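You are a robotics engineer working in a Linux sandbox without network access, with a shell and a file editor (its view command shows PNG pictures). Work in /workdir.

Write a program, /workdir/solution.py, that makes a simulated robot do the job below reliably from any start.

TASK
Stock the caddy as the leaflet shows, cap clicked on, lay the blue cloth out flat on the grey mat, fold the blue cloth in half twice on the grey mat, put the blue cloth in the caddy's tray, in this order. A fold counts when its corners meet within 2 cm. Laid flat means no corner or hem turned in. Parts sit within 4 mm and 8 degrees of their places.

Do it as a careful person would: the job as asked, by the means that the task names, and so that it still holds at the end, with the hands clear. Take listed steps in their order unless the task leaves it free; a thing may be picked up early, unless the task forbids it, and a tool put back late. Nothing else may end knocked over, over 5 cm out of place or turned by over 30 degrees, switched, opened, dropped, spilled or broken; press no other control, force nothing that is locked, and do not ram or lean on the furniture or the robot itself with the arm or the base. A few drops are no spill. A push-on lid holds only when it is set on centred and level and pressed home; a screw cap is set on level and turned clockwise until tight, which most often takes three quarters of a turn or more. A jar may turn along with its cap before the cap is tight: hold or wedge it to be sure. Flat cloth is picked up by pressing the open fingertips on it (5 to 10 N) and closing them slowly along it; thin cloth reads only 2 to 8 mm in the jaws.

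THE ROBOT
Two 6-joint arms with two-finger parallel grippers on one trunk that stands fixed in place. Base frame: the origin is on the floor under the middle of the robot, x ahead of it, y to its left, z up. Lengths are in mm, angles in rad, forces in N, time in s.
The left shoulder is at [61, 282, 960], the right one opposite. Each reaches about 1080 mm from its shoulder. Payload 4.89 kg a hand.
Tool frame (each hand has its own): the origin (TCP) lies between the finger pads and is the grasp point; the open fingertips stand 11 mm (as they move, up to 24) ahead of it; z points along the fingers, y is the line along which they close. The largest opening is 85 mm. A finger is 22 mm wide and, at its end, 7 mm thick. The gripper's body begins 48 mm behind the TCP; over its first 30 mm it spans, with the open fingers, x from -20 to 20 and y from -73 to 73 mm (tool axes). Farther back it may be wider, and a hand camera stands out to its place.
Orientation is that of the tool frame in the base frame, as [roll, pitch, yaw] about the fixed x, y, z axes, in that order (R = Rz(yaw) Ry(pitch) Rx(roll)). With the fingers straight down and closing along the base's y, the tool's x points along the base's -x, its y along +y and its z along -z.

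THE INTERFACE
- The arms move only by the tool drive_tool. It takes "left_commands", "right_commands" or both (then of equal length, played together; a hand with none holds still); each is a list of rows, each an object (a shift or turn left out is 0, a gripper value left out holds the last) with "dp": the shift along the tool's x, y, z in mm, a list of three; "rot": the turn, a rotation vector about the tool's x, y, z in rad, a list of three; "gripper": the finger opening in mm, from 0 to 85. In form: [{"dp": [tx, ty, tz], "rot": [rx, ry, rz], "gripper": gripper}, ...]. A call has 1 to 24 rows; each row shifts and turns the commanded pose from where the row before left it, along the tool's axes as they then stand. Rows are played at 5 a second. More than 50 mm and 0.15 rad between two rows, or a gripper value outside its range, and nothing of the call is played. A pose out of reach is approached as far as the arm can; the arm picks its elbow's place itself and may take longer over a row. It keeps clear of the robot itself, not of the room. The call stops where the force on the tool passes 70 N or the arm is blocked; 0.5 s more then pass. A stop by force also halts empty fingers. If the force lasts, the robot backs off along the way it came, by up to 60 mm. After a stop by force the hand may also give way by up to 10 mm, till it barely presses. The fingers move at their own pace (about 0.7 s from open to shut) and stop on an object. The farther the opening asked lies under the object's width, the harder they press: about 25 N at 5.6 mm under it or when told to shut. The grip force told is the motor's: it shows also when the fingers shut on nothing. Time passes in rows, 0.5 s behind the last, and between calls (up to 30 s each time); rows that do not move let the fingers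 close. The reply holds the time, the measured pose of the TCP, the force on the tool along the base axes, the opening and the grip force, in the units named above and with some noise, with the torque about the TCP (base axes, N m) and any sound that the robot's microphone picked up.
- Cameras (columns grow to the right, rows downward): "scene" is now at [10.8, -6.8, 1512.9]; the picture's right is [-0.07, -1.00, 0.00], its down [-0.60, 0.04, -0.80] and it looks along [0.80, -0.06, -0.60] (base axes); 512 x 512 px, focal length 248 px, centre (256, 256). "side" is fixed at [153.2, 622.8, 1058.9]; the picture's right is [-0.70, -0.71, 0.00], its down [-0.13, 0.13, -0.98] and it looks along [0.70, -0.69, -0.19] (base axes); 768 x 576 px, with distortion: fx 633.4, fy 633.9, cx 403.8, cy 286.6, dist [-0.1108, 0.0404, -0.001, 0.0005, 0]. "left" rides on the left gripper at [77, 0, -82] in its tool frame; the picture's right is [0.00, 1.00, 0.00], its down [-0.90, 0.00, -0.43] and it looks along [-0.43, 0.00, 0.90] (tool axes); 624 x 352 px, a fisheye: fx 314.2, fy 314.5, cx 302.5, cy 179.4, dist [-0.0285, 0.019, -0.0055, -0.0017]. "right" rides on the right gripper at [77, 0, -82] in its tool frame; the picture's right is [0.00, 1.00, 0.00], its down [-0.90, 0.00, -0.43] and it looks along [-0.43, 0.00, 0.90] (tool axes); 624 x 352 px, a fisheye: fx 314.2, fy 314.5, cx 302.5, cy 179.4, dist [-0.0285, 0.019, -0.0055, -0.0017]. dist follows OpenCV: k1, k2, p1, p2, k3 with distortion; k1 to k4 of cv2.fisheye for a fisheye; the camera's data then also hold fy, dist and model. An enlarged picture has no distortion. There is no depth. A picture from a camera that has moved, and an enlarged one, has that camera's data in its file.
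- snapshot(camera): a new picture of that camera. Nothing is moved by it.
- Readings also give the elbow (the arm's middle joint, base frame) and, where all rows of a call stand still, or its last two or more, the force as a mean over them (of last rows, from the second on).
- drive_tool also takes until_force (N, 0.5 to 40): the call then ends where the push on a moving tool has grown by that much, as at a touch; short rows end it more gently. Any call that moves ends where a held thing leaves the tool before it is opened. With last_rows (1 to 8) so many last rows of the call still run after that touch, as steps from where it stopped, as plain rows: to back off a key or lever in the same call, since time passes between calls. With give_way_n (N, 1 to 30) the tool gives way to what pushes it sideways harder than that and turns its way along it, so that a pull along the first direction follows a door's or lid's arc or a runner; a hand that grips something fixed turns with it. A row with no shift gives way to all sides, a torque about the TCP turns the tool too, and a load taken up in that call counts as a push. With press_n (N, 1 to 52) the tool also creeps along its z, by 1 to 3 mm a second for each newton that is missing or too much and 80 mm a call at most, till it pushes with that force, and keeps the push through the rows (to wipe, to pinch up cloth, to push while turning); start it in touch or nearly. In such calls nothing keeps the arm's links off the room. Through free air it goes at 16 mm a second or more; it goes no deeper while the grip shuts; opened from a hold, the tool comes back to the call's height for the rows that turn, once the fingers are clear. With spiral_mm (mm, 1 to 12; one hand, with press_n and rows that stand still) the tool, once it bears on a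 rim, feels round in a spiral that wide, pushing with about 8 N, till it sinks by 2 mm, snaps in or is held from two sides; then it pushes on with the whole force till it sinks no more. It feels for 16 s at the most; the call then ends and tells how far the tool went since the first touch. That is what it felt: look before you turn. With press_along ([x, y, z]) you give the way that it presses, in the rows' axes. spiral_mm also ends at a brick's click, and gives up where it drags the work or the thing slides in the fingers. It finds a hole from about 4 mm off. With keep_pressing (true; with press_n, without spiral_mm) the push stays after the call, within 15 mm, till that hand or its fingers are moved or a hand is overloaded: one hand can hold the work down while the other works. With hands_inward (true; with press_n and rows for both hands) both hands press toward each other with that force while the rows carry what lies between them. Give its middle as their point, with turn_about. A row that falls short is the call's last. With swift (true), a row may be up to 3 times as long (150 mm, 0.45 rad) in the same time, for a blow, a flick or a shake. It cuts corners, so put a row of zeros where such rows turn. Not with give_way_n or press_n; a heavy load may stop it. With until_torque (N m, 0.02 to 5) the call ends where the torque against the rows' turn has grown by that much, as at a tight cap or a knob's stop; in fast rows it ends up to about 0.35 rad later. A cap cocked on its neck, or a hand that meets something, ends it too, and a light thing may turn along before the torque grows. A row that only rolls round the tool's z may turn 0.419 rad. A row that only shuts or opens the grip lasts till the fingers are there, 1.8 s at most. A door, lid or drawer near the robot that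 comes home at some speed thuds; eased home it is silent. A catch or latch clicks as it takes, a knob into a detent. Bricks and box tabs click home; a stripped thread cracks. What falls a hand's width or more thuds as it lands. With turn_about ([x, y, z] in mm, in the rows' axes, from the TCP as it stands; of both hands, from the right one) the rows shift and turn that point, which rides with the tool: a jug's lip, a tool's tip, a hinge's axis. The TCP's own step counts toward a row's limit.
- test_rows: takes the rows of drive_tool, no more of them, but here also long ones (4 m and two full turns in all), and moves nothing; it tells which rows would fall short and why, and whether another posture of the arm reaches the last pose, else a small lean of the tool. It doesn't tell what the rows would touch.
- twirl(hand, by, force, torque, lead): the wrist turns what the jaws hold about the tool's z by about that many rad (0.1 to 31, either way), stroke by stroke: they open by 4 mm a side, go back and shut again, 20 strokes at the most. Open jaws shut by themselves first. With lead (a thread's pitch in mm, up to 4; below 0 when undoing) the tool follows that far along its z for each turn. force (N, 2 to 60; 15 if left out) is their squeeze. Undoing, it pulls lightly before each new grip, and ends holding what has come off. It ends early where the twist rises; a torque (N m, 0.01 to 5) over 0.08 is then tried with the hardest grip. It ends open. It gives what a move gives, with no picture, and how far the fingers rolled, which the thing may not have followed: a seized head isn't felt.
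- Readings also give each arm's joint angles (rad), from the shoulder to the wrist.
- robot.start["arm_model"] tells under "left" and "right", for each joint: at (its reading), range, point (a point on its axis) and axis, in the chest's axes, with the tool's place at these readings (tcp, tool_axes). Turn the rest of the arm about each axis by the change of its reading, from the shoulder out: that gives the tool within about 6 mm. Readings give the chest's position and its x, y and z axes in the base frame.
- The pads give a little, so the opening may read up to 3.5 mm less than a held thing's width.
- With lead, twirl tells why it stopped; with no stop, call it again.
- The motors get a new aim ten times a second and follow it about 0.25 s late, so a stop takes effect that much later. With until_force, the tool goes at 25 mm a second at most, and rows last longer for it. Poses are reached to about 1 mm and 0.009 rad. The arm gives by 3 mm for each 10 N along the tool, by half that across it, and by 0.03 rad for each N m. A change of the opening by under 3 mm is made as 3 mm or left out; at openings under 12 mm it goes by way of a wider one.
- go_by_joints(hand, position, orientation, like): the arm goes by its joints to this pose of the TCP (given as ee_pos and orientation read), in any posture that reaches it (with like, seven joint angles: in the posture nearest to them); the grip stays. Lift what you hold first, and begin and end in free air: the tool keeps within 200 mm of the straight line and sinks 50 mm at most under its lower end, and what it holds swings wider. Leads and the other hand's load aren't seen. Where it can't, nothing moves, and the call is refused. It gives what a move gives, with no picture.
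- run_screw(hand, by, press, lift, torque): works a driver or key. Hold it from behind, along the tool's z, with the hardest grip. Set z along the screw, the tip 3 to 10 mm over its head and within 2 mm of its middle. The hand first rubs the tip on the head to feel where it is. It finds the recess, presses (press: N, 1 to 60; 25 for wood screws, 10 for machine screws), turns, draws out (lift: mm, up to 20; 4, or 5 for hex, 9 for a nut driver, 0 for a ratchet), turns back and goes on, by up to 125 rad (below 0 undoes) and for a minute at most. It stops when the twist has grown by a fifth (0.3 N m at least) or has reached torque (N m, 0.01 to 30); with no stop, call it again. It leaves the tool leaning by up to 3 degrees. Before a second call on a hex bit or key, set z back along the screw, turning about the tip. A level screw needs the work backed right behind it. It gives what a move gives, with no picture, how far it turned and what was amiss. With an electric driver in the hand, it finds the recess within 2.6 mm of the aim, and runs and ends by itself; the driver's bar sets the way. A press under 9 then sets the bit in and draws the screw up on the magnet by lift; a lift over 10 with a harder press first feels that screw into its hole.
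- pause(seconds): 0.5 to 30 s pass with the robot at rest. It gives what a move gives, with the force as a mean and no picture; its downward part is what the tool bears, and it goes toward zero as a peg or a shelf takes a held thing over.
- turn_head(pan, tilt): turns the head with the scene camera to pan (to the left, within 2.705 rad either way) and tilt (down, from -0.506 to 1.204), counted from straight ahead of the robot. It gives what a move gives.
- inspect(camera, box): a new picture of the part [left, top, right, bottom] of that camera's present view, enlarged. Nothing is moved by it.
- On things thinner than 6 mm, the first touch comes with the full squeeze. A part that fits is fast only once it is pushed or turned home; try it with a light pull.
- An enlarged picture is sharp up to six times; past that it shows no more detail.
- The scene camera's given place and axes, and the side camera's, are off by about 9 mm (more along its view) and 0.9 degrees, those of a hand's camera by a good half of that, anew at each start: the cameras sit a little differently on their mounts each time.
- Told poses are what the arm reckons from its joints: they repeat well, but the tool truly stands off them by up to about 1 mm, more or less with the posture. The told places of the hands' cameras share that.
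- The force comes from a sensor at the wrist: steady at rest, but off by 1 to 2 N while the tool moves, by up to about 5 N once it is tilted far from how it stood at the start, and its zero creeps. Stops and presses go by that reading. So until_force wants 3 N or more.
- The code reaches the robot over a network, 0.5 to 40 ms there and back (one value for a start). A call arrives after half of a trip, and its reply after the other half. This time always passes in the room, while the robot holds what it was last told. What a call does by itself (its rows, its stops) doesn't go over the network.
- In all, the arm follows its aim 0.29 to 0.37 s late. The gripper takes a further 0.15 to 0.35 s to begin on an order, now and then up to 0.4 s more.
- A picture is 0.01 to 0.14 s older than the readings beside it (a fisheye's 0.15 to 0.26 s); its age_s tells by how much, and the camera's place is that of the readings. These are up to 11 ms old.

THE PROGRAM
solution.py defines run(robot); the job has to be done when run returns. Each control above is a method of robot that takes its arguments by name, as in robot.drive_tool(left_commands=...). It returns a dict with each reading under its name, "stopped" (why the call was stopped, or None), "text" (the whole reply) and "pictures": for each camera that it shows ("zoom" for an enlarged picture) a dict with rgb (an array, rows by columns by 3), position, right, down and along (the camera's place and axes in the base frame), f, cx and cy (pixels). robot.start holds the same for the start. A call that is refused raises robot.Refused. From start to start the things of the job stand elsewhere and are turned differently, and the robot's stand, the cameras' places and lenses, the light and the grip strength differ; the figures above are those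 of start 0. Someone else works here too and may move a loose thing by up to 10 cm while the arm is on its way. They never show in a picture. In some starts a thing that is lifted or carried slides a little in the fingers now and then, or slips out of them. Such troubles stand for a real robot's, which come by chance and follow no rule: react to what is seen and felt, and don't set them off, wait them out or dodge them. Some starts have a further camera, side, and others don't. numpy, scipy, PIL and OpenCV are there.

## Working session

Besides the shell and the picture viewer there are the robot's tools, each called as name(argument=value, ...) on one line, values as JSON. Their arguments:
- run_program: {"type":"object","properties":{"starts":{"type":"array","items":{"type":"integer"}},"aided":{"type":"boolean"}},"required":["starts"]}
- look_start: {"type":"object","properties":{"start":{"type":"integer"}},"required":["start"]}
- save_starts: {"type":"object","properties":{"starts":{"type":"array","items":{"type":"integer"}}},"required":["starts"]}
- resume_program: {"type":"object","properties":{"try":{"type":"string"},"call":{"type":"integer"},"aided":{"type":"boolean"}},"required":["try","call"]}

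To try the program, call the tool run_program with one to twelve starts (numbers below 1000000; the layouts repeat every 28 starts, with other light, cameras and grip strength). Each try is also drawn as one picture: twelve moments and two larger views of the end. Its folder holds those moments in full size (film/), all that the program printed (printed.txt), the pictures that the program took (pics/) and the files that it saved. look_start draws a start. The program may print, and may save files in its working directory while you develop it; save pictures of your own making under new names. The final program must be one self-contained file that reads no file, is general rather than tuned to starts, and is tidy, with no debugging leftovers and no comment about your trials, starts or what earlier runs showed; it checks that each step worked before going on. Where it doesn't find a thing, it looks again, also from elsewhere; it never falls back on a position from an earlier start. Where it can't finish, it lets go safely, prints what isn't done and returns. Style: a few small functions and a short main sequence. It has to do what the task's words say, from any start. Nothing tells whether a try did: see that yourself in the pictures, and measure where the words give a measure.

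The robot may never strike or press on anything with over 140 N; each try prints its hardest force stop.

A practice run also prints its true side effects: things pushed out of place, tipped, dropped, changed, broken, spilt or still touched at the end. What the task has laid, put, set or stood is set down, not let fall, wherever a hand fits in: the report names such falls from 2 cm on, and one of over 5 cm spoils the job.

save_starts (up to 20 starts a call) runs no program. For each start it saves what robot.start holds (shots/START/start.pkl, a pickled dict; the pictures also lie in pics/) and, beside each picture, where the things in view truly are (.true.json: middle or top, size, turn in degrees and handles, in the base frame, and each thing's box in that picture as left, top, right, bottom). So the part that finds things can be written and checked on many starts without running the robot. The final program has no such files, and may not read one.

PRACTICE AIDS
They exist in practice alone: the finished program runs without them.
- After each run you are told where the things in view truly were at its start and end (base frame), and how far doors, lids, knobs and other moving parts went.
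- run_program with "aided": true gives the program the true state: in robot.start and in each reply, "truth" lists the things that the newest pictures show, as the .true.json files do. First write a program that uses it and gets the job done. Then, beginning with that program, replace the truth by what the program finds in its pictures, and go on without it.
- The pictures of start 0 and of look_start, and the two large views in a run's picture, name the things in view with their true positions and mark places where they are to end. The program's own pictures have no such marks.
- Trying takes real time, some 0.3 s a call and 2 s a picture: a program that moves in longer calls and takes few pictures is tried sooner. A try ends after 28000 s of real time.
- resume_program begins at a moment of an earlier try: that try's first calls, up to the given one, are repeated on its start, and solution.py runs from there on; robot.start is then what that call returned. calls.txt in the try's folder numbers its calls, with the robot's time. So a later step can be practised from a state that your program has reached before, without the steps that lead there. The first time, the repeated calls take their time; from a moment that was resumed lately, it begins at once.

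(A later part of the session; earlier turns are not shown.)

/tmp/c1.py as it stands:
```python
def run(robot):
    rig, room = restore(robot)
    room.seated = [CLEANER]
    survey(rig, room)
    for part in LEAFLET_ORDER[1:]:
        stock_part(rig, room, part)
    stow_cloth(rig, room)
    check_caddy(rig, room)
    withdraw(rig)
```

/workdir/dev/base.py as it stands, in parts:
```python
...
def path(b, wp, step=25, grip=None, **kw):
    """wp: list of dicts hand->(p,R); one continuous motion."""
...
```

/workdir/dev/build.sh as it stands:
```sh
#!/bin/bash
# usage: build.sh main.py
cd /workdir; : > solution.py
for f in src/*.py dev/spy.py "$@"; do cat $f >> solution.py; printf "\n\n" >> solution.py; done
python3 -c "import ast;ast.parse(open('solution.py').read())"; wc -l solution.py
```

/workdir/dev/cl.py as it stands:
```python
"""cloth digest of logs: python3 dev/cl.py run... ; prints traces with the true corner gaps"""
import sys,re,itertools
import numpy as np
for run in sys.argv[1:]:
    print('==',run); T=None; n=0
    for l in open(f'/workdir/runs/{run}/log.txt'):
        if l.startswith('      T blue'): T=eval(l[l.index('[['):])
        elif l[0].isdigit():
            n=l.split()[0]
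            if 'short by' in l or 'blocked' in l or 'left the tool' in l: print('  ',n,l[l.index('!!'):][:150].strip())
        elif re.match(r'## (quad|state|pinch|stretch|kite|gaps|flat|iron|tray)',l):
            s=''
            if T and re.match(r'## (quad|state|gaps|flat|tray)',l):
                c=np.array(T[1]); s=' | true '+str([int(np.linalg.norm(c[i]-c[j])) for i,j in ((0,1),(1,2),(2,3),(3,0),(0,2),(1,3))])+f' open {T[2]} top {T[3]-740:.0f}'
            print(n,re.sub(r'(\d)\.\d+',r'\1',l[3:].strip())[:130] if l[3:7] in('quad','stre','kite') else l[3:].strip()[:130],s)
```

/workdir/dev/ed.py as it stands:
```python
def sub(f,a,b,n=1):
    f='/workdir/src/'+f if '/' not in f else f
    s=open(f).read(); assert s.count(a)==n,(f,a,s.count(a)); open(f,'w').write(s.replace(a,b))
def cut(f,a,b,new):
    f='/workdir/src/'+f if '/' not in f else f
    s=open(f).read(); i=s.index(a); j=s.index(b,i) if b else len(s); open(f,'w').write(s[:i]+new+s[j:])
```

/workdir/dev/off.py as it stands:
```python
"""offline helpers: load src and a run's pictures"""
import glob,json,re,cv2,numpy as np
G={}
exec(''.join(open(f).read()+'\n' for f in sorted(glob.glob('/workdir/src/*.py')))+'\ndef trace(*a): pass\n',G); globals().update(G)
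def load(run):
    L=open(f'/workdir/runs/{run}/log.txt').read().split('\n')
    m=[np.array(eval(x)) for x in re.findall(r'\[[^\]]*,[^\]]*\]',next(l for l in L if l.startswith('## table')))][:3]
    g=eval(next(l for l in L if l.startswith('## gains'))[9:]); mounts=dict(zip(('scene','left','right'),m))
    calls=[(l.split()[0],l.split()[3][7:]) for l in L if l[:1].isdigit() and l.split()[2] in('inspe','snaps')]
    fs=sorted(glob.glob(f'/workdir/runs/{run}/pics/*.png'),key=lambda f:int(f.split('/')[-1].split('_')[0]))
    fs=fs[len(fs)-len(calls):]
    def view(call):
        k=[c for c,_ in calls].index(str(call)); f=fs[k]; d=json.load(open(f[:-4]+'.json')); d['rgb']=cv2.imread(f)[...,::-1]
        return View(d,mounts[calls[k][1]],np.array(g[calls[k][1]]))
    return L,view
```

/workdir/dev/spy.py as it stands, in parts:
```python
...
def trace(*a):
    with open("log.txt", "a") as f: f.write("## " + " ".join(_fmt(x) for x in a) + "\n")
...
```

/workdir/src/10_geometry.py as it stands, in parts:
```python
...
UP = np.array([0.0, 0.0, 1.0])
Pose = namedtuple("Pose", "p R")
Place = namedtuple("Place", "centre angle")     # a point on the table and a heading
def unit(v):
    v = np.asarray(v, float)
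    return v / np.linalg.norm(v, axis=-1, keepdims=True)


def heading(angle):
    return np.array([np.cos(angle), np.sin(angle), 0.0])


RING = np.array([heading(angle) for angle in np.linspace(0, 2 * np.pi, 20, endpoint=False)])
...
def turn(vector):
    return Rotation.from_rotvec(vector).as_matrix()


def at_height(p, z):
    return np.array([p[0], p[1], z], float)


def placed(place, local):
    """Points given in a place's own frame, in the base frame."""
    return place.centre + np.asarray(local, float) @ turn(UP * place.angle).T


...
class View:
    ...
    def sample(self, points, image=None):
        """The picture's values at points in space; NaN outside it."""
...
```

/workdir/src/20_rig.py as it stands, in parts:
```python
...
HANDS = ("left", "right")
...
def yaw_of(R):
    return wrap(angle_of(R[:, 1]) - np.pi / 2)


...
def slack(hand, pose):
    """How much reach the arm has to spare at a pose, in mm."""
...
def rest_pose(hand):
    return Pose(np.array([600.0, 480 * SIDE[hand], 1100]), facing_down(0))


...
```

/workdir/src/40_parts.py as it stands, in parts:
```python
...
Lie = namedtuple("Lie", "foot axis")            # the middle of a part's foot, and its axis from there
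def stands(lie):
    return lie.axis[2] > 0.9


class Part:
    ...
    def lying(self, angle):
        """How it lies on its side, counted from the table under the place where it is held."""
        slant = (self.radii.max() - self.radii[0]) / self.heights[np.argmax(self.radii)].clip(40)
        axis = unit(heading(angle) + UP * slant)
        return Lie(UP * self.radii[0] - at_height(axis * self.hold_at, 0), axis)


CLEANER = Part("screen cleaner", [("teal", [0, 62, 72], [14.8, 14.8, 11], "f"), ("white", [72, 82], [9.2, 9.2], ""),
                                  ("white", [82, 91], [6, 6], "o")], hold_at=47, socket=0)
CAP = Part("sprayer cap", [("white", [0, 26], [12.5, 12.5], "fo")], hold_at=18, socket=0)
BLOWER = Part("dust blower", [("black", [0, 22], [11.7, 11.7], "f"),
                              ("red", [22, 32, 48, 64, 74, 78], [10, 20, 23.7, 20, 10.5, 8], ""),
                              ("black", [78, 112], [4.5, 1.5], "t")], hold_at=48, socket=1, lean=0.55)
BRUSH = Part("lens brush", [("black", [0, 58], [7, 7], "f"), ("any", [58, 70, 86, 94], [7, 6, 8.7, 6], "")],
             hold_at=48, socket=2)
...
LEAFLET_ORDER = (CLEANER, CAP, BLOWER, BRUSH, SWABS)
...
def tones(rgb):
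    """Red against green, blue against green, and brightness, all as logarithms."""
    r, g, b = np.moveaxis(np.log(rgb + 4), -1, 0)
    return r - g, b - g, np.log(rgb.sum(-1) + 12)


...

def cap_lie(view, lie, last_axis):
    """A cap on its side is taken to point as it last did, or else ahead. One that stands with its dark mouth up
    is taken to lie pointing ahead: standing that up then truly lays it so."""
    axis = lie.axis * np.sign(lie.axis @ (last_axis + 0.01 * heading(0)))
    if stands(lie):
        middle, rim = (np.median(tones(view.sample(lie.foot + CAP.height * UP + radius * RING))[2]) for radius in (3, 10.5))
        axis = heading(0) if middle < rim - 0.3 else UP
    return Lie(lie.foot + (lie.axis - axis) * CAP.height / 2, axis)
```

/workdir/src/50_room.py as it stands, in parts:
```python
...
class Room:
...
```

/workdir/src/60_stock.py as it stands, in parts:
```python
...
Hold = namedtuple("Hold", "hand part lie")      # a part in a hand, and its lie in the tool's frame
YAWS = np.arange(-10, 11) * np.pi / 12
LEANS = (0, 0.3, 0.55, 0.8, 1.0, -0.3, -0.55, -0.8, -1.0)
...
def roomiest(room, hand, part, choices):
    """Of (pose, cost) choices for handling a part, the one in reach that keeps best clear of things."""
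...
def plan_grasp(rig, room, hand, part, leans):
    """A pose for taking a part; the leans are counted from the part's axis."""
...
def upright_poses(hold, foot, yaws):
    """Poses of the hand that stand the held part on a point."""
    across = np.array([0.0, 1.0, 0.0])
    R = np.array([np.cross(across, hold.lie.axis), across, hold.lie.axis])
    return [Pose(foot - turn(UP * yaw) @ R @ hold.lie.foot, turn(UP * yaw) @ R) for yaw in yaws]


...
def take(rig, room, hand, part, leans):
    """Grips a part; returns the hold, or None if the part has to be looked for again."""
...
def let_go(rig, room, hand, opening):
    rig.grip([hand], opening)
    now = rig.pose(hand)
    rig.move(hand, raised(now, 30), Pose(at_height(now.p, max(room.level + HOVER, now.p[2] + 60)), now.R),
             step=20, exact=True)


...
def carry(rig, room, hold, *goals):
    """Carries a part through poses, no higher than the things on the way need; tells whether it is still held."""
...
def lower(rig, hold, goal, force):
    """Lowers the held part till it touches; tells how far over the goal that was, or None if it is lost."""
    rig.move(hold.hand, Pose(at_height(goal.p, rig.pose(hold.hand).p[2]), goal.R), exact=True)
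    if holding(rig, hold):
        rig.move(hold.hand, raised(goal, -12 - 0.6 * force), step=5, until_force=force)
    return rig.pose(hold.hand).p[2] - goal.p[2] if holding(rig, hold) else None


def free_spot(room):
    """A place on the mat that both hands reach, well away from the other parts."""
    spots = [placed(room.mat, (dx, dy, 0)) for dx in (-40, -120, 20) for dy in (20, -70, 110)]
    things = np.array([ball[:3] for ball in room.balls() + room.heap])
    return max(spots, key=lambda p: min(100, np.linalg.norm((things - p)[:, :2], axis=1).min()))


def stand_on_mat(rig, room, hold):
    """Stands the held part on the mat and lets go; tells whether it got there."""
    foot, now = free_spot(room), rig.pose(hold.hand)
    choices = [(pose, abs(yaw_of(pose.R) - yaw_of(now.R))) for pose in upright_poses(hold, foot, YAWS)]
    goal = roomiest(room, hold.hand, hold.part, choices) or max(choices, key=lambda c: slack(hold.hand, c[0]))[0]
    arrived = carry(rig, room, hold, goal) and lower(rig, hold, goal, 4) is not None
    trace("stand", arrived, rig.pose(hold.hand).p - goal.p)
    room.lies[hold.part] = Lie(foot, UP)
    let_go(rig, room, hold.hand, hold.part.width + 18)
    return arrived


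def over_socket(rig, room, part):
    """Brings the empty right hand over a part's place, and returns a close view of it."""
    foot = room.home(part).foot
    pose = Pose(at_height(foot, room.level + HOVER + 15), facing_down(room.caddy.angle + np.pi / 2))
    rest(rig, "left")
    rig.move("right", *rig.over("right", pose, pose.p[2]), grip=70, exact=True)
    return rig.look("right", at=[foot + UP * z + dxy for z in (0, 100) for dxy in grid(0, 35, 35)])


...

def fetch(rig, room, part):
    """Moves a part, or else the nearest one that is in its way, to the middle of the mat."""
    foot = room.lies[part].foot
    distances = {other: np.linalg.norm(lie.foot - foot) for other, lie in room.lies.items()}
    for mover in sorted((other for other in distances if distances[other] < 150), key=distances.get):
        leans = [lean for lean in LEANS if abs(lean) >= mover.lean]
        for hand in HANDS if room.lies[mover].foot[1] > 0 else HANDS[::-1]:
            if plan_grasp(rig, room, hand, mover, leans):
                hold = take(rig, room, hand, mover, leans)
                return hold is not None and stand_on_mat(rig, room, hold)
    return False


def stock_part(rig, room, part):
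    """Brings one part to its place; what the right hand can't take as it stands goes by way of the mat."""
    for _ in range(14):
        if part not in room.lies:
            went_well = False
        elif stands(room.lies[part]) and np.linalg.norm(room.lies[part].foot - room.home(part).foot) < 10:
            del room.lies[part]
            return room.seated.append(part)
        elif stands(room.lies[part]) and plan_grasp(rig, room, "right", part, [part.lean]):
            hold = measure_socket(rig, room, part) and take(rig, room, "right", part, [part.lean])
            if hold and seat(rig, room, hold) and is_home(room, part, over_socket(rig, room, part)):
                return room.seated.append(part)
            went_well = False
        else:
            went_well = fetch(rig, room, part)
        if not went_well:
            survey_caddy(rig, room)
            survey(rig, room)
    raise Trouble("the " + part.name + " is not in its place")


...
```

resume_program(try="072_start5", call=136, aided=true)

```text
start 5: the program crashed; ended at 301 s after 47 calls; force stops 0; side effects: none; picture: runs/073_start5/film.png
truly, at the start (base frame, mm): screen cleaner middle [871.0, 349.0, 786.0], turned -117.0 degrees; dust blower middle [857.0, 277.0, 796.0], turned -107.0 degrees; lens brush middle [900.0, 216.0, 787.0], turned -90.0 degrees; swab tube middle [1006.0, 361.0, 781.0], turned -85.0 degrees; sprayer cap middle [865.0, 166.0, 753.0], turned -99.0 degrees; blue cloth middle [756.0, 256.0, 757.0], its own corners [[801.0, 354.0, 741.0], [755.0, 279.0, 741.0], [644.0, 172.0, 741.0], [820.0, 243.0, 741.0]], 21% lying open; grey mat top [825.0, -50.0, 740.0], turned -90.0 degrees; caddy's tray top [775.0, -372.0, 744.0], turned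 -90.0 degrees; screen care caddy middle [800.0, -372.0, 753.0], turned -90.0 degrees
truly, at the end (base frame, mm): screen cleaner middle [908.0, -291.0, 790.0], turned -120.0 degrees; dust blower middle [857.0, 277.0, 796.0], turned -107.0 degrees; lens brush middle [900.0, 216.0, 787.0], turned -90.0 degrees; swab tube middle [1006.0, 361.0, 781.0], turned -85.0 degrees; sprayer cap middle [782.0, -30.0, 753.0], turned 4.0 degrees; blue cloth middle [756.0, 256.0, 757.0], its own corners [[801.0, 354.0, 741.0], [755.0, 279.0, 741.0], [644.0, 172.0, 741.0], [820.0, 243.0, 741.0]], 21% lying open; grey mat top [825.0, -50.0, 740.0], turned -90.0 degrees; caddy's tray top [775.0, -372.0, 744.0], turned -90.0 degrees; screen care caddy middle [800.0, -372.0, 753.0], turned -90.0 degrees
Traceback (most recent call last):
  File "solution.py", line 1824, in run
    stock_part(rig, room, part)
    ~~~~~~~~~~^^^^^^^^^^^^^^^^^
  File "solution.py", line 1106, in stock_part
    raise Trouble("the " + part.name + " is not in its place")
<run_path>.Trouble: the sprayer cap is not in its place
```

```bash
cd /workdir; grep -E "^##|T sprayer|!!" runs/073_start5/log.txt | grep -vE "spot (dust|lens|swab)|table|gains" | cut -c1-150 | head -12
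```

```text
## calib ([823.76 -50.56 739.58], -0.001)
## caddy ([ 774.77 -373.56  739.56], 0.007)
## spot sprayer cap ([1042.26  178.19  739.58], [0. 0. 1.]) 0.279
## spot sprayer cap ([780.76 -30.56 739.58], [0. 0. 1.]) 0.759
## caddy ([ 774.76 -373.56  739.58], 0.007) 0.858
## spot sprayer cap ([1042.26  178.19  739.58], [0. 0. 1.]) 0.281
## spot sprayer cap ([780.51 -30.56 739.58], [0. 0. 1.]) 0.760
## caddy ([ 774.76 -373.56  739.58], 0.007) 0.860
## spot sprayer cap ([1042.26  178.19  739.58], [0. 0. 1.]) 0.281
## spot sprayer cap ([780.51 -30.56 739.58], [0. 0. 1.]) 0.763
## caddy ([ 774.76 -373.56  739.58], 0.007) 0.859
## spot sprayer cap ([1042.26  178.19  739.58], [0. 0. 1.]) 0.283
```

```bash
cd /workdir; cat > /tmp/t.py <<'EOF'
import sys; sys.path.insert(0,'/workdir/dev')
from off import *
class R:
    def pose(s,h): return rest_pose(h)
room=Room(Place(np.array([825.,-50,740]),0.),None,None); room.caddy=Place(np.array([775.,-372,740]),0.)
for name,L in (("1.0",LEANS),("1.3",LEANS+(1.3,-1.3)),("1.5",LEANS+(1.3,-1.3,1.5,-1.5))):
  for part in (CLEANER,BLOWER,BRUSH,CAP):
    out=[]
    for x,y in ((700,-50),(785,-30),(850,100),(900,200),(900,330),(850,-200),(800,-350)):
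        s=''
        for a in np.arange(8)*np.pi/4:
            l=part.lying(a); room.lies={part:Lie(l.foot+[x,y,740+4*(y<-300)],l.axis)}
            leans=[k for k in L if abs(k)>=part.lean]; ok='.'
            for h in HANDS:
                g=plan_grasp(R(),room,h,part,leans)
                if g is not None:
                    lie=room.lies[part]; hold=Hold(h,part,Lie((lie.foot-g.p)@g.R*[1,0,1],unit(lie.axis@g.R*[1,0,1])))
                    keep=room.lies; room.lies={}
                    up=roomiest(room,h,part,[(p,0) for p in upright_poses(hold,placed(room.mat,(-40,20,0)),YAWS)]); room.lies=keep
                    ok='#' if up is not None else ('o' if ok=='.' else ok)
            s+=ok
        out.append(s)
    print(name,part.name[:6],*out)
EOF
python3 /tmp/t.py
```

```text
1.0 screen o####### ..#####o ..#####. ..####.. ..#####. ..#####. .o######
1.0 dust b ######## .####### .######. ..#####. ..#####. ..###### ########
1.0 lens b ######## ..###### ..#####. ..####.. ..#####. ..#####. ########
1.0 spraye oooo#ooo ..oo#ooo ..oo#oo. ..oo#o.. ..oo#oo. ..#o##o. .ooo###o
1.3 screen o####### oo#####o .o#####. ..####o. .o#####. oo#####o oo######
1.3 dust b ######## o####### o######o oo#####o oo#####o oo###### ########
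1.3 lens b ######## oo###### .o#####. ..####o. .o#####. oo#####o ########
1.3 spraye oooo#ooo oooo#ooo .ooo#oo. ..oo#oo. .ooo#oo. oo#ooooo oooo###o
1.5 screen o####### oo#####o oo#####o oo####oo oo#####o oo#####o oo######
1.5 dust b ######## o####### o######o oo#####o oo#####o oo###### ########
1.5 lens b ######## oo###### oo#####o oo####oo oo#####o oo#####o ########
1.5 spraye oooo#ooo oooo#ooo oooo#ooo oooo#ooo oooo#ooo oo#ooooo oooo###o
```

```bash
cd /workdir; cat > /tmp/e.py <<'EOF'
import sys; sys.path.insert(0,'/workdir/dev')
from ed import *
cut('40_parts.py','def cap_lie',None,'''def cap_lie(view, lie, last_axis):
    """A cap on its side is taken to point as it last did, or else at the robot. One that stands with its dark mouth
    up is taken to lie pointing at the robot: standing that up then truly lays it so."""
    axis = lie.axis * np.sign(lie.axis @ (last_axis + 0.01 * heading(np.pi)))
    if stands(lie):
        middle, rim = (np.median(tones(view.sample(lie.foot + CAP.height * UP + radius * RING))[2]) for radius in (3, 10.5))
        axis = heading(np.pi) if middle < rim - 0.3 else UP
    return Lie(lie.foot + (lie.axis - axis) * CAP.height / 2, axis)
''')
cut('60_stock.py','def stand_on_mat','def over_socket','''def set_down(rig, room, hold, goal):
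    """Carries the held part to a pose and lets go; tells whether it got there."""
    arrived = carry(rig, room, hold, goal) and lower(rig, hold, goal, 4) is not None
    trace("stand", arrived, rig.pose(hold.hand).p - goal.p)
    room.lies[hold.part] = Lie(goal.p + goal.R @ hold.lie.foot, goal.R @ hold.lie.axis)
    let_go(rig, room, hold.hand, hold.part.width + 18)
    return arrived


def stand_on_mat(rig, room, hold):
    yaw = yaw_of(rig.pose(hold.hand).R)
    choices = [(pose, abs(yaw_of(pose.R) - yaw) - min(0, slack(hold.hand, pose))) for pose in upright_poses(hold, free_spot(room), YAWS)]
    return set_down(rig, room, hold, roomiest(room, hold.hand, hold.part, choices) or min(choices, key=lambda c: c[1])[0])


def swing_round(rig, room, hold):
    """Lays a fallen part that points away from the robot on the mat, turned so that it can be stood up."""
    now = rig.pose(hold.hand)
    swing = np.copysign(2.3, yaw_of(now.R)) - yaw_of(now.R)
    return set_down(rig, room, hold, Pose(at_height(free_spot(room), now.p[2]), turn(UP * swing) @ now.R))


''')
cut('60_stock.py','def fetch','def stock_part','''def fetch(rig, room, part):
    """Moves a part, or else the nearest one that is in its way, to the middle of the mat."""
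    foot = room.lies[part].foot
    distances = {other: np.linalg.norm(lie.foot - foot) for other, lie in room.lies.items()}
    for mover in sorted((other for other in distances if distances[other] < 150), key=distances.get):
        slanted = [lean for lean in LEANS if abs(lean) >= mover.lean and (lean > -1 or mover is not CAP)]
        for leans, put in ((slanted, stand_on_mat), ([-np.pi / 2], swing_round))[:2 - stands(room.lies[mover])]:
            for hand in HANDS if room.lies[mover].foot[1] > 0 else HANDS[::-1]:
                if plan_grasp(rig, room, hand, mover, leans):
                    hold = take(rig, room, hand, mover, leans)
                    return hold is not None and put(rig, room, hold)
    return False


''')
sub('40_parts.py','    return lie.axis[2] > 0.9','    return bool(lie.axis[2] > 0.9)')
EOF
python3 /tmp/e.py; cat > /tmp/t.py <<'EOF'
import sys; sys.path.insert(0,'/workdir/dev')
from off import *
class R:
    def pose(s,h): return rest_pose(h)
room=Room(Place(np.array([825.,-50,740]),0.),None,None); room.caddy=Place(np.array([775.,-372,740]),0.)
for part in LEAFLET_ORDER:
    out=[]
    for x,y in ((700,-50),(785,-30),(850,100),(900,200),(900,330),(850,-200),(800,-350)):
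        s=''
        for a in np.arange(12)*np.pi/6:
            l=part.lying(a); room.lies={part:Lie(l.foot+[x,y,740+4*(y<-300)],l.axis)}
            leans=[k for k in LEANS if abs(k)>=part.lean and (k>-1 or part is not CAP)]
            s+='#' if any(plan_grasp(R(),room,h,part,leans) for h in HANDS) else 'v' if any(plan_grasp(R(),room,h,part,[-np.pi/2]) for h in HANDS) else '.'
        out.append(s)
    print(part.name[:6],*out)
EOF
python3 /tmp/t.py
```

```text
screen ############ .v#########v .v########vv .vv######vvv .vv#######vv .vv########v .###########
spraye ############ .v#########v .v########vv .vv######vvv .vv#######vv .vv###v####v .#####v#####
dust b ############ .v########## .v########vv .vv#######vv .v########vv .v########## ############
lens b ############ .v#########v .v########vv .vv######vvv .vv#######vv .vv########v ############
swab t ############ .v#########v .v########vv .vv######vvv .vv#######vv .vv########v .###########
```

```bash
cd /workdir; sed -i 's/(\[-np.pi \/ 2\], swing_round)/([np.pi \/ 2], swing_round)/' src/60_stock.py; sed -i 's/\[-np.pi\/2\]/[np.pi\/2]/' /tmp/t.py; python3 /tmp/t.py; python3 dev/res.py 028_start5 /tmp/c1.py
```

```text
screen ############ vv#########v vv########vv vvv######vvv vvv#######vv vvv########v v###########
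spraye ############ vv#########v vv########vv vvv######vvv vvv#######vv vvv###.####v v#####.#####
dust b ############ vv########## vv########vv vvv#######vv vv########vv vv########## ############
lens b ############ vv#########v vv########vv vvv######vvv vvv#######vv vvv########v ############
swab t ############ vv#########v vv########vv vvv######vvv vvv#######vv vvv########v v###########
1840 solution.py
```

resume_program(try="072_start5", call=136, aided=true)

```text
start 5: the program ran to its end; ended at 953 s after 375 calls; force stops 0; side effects: none; picture: runs/074_start5/film.png
truly, at the start (base frame, mm): screen cleaner middle [871.0, 349.0, 786.0], turned -117.0 degrees; dust blower middle [857.0, 277.0, 796.0], turned -107.0 degrees; lens brush middle [900.0, 216.0, 787.0], turned -90.0 degrees; swab tube middle [1006.0, 361.0, 781.0], turned -85.0 degrees; sprayer cap middle [865.0, 166.0, 753.0], turned -99.0 degrees; blue cloth middle [756.0, 256.0, 757.0], its own corners [[801.0, 354.0, 741.0], [755.0, 279.0, 741.0], [644.0, 172.0, 741.0], [820.0, 243.0, 741.0]], 21% lying open; grey mat top [825.0, -50.0, 740.0], turned -90.0 degrees; caddy's tray top [775.0, -372.0, 744.0], turned -90.0 degrees; screen care caddy middle [800.0, -372.0, 753.0], turned -90.0 degrees
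truly, at the end (base frame, mm): screen cleaner middle [907.0, -291.0, 790.0], turned -121.0 degrees; dust blower middle [908.0, -353.0, 800.0], turned -106.0 degrees; lens brush middle [906.0, -409.0, 791.0], turned -89.0 degrees; swab tube middle [906.0, -460.0, 785.0], turned -84.0 degrees; sprayer cap middle [907.0, -291.0, 829.0], turned 141.0 degrees; blue cloth middle [771.0, -375.0, 748.0], its own corners [[844.0, -305.0, 745.0], [841.0, -305.0, 754.0], [841.0, -301.0, 751.0], [836.0, -301.0, 749.0]], 26% lying open; grey mat top [825.0, -50.0, 740.0], turned -90.0 degrees; caddy's tray top [774.0, -373.0, 744.0], turned -90.0 degrees; screen care caddy middle [799.0, -373.0, 753.0], turned -90.0 degrees
```

```bash
cd /workdir; python3 dev/cl.py 074_start5 | sed -E 's/([0-9]{2,})\.[0-9]+/\1/g; s/ +/ /g' | cut -c1-170; grep -E "^## (home|follow|grasp|stand)" runs/074_start5/log.txt | cut -c1-100
```

```text
== 074_start5
 18 !! | {'right hand out of reach, approached as far as the arm can': 'row 4 (row 4: joint 3 at its end (1 is at the shoulder); short by 4.0 mm and 0.0
 20 !! | {'right hand out of reach, approached as far as the arm can': 'row 1 (row 1: joint 3 at its end (1 is at the shoulder); short by 24 mm and 0.
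212 state 0.227 [123 104 248 149] [30 8.66 14 25] 
222 pinch {'left': (1.5, 41), 'right': (2.0, 41)} 
225 stretch 178 267 
235 state 0.927 [297 297 277 277] [42 5.32 8.28 4. ] | true [288, 268, 218, 245, 406, 301] open 0.91 top 15
236 pinch overhang [261 -32 43 315 ] [297 297 278 277] 
250 pinch overhang [270 -26 -27 270] [297 295 298 284] 
255 pinch {'left': (1.5, 41), 'right': (1.5, 41)} 
266 gaps 1 0.988 [292 293 293 293] [3.2 4.37 2.36 2.84] | true [292, 292, 289, 292, 417, 406] open 0.99 top 11
268 pinch overhang [327 32 33 329] [294 293 296 294] 
282 pinch overhang [277 -25 -23 275] [302 292 299 296] 
287 pinch {'left': (1.5, 41), 'right': (1.5, 41)} 
296 gaps 2 1.014 [296 146 301 150] [2.69 2.54 3.24 3.78] | true [293, 3, 294, 13, 295, 292] open 0.5 top 13
298 pinch overhang [275 286 139 120] [296 147 300 154] 
312 pinch overhang [277 -23 -29 281] [301 145 310 149] 
317 pinch {'left': (2.4, 42), 'right': (2.4, 41)} 
326 gaps 4 1.044 [148 153 151 149] [2.78 2.62 2.58 1.69] | true [9, 3, 9, 8, 7, 9] open 0.26 top 21
329 pinch overhang [282 134 135 288] [147 151 153 149] 
340 pinch overhang [132 -14. -25 130] [146 149 156 151] 
345 pinch {'right': (4.3, 8.8)} 
356 gaps 4 1.058 [151 150 155 150] [3.9 2.52 2.44 3.19] | true [9, 5, 5, 9, 7, 8] open 0.26 top 23
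## grasp right sprayer cap [770.94 -31.56 766.96] 0.000 [-0.7   0.   -0.72]
## stand True [0.35 0.45 0.51]
## grasp right sprayer cap [777.33 -23.38 766.96] 2.094 [ 0.7   0.   -0.72]
## stand True [0.65 0.45 0.48]
## grasp right sprayer cap [782.04 -29.52 766.08] 1.047 [-0.  0. -1.]
## follow ([ 772.77 -372.56  739.58], -0.004) 0.566 0.524
## home sprayer cap [-2.25  0.75  0.  ] 0.841
## grasp left dust blower [851.83 277.69 794.4 ] 0.000 [-0.52  0.   -0.85]
## stand True [-0.27 -0.18  0.  ]
## grasp right dust blower [782.54 -35.95 794.4 ] 1.571 [-0.52  0.   -0.85]
## follow ([ 771.71 -372.78  739.58], -0.011) 0.435 0.452
## home dust blower [0.5  0.25 0.  ] 0.403
## grasp left lens brush [899.01 216.94 795.58] 0.000 [-0.  0. -1.]
## stand True [ 0.23  0.12 -0.1 ]
## grasp right lens brush [783.54 -31.02 795.58] 1.571 [-0.  0. -1.]
## follow ([ 772.69 -372.93  739.58], 0.018) 0.668 0.796
## home lens brush [-1.5  1.   0. ] 0.390
## grasp left swab tube [1003.15  361.94  811.22] 0.000 [-0.3   0.   -0.96]
## stand True [ 0.43  0.02 -0.2 ]
## grasp right swab tube [783.04 -31.77 811.58] 1.571 [-0.  0. -1.]
## follow ([ 771.56 -372.04  739.58], 0.018) 0.691 0.781
## home swab tube [-0.75 -0.5   0.  ] 0.507
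## follow ([ 769.77 -374.56  739.58], -0.012) 0.789 0.830
## home screen cleaner [-1.5  -3.75  0.  ] 0.342
## home sprayer cap [-2.   -1.75  0.  ] 0.845
## home dust blower [-0.75 -1.    0.  ] 0.416
## home lens brush [-2.25  0.    0.  ] 0.374
## home swab tube [-2.5 -2.5  0. ] 0.527
```

View /workdir/runs/074_start5/film.png

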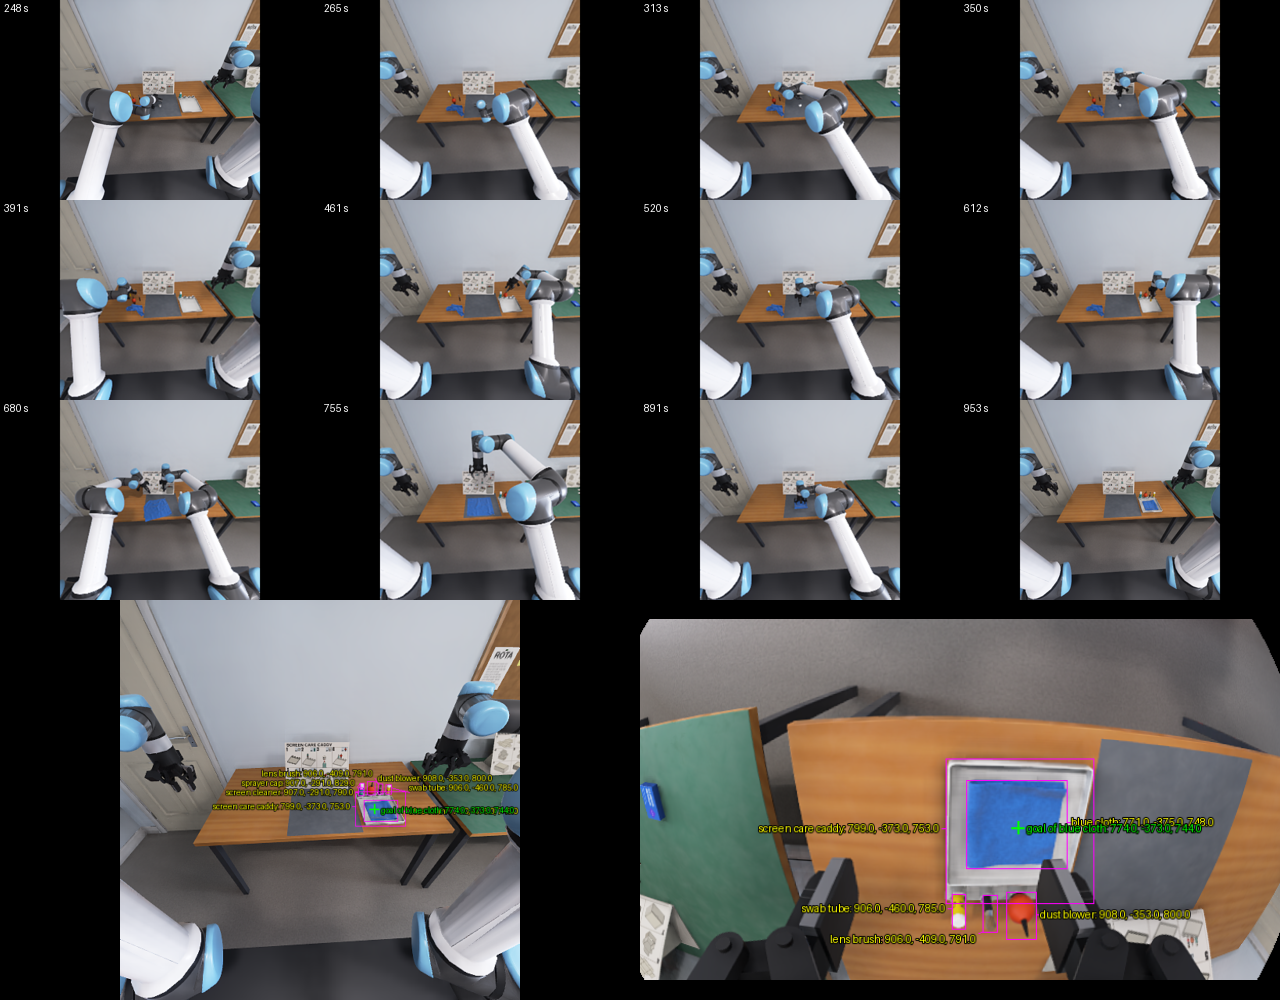

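```bash
cd /workdir; bash dev/build.sh; mkdir -p dev/old075; cp src/*.py dev/old075/
```

```text
1816 solution.py
```

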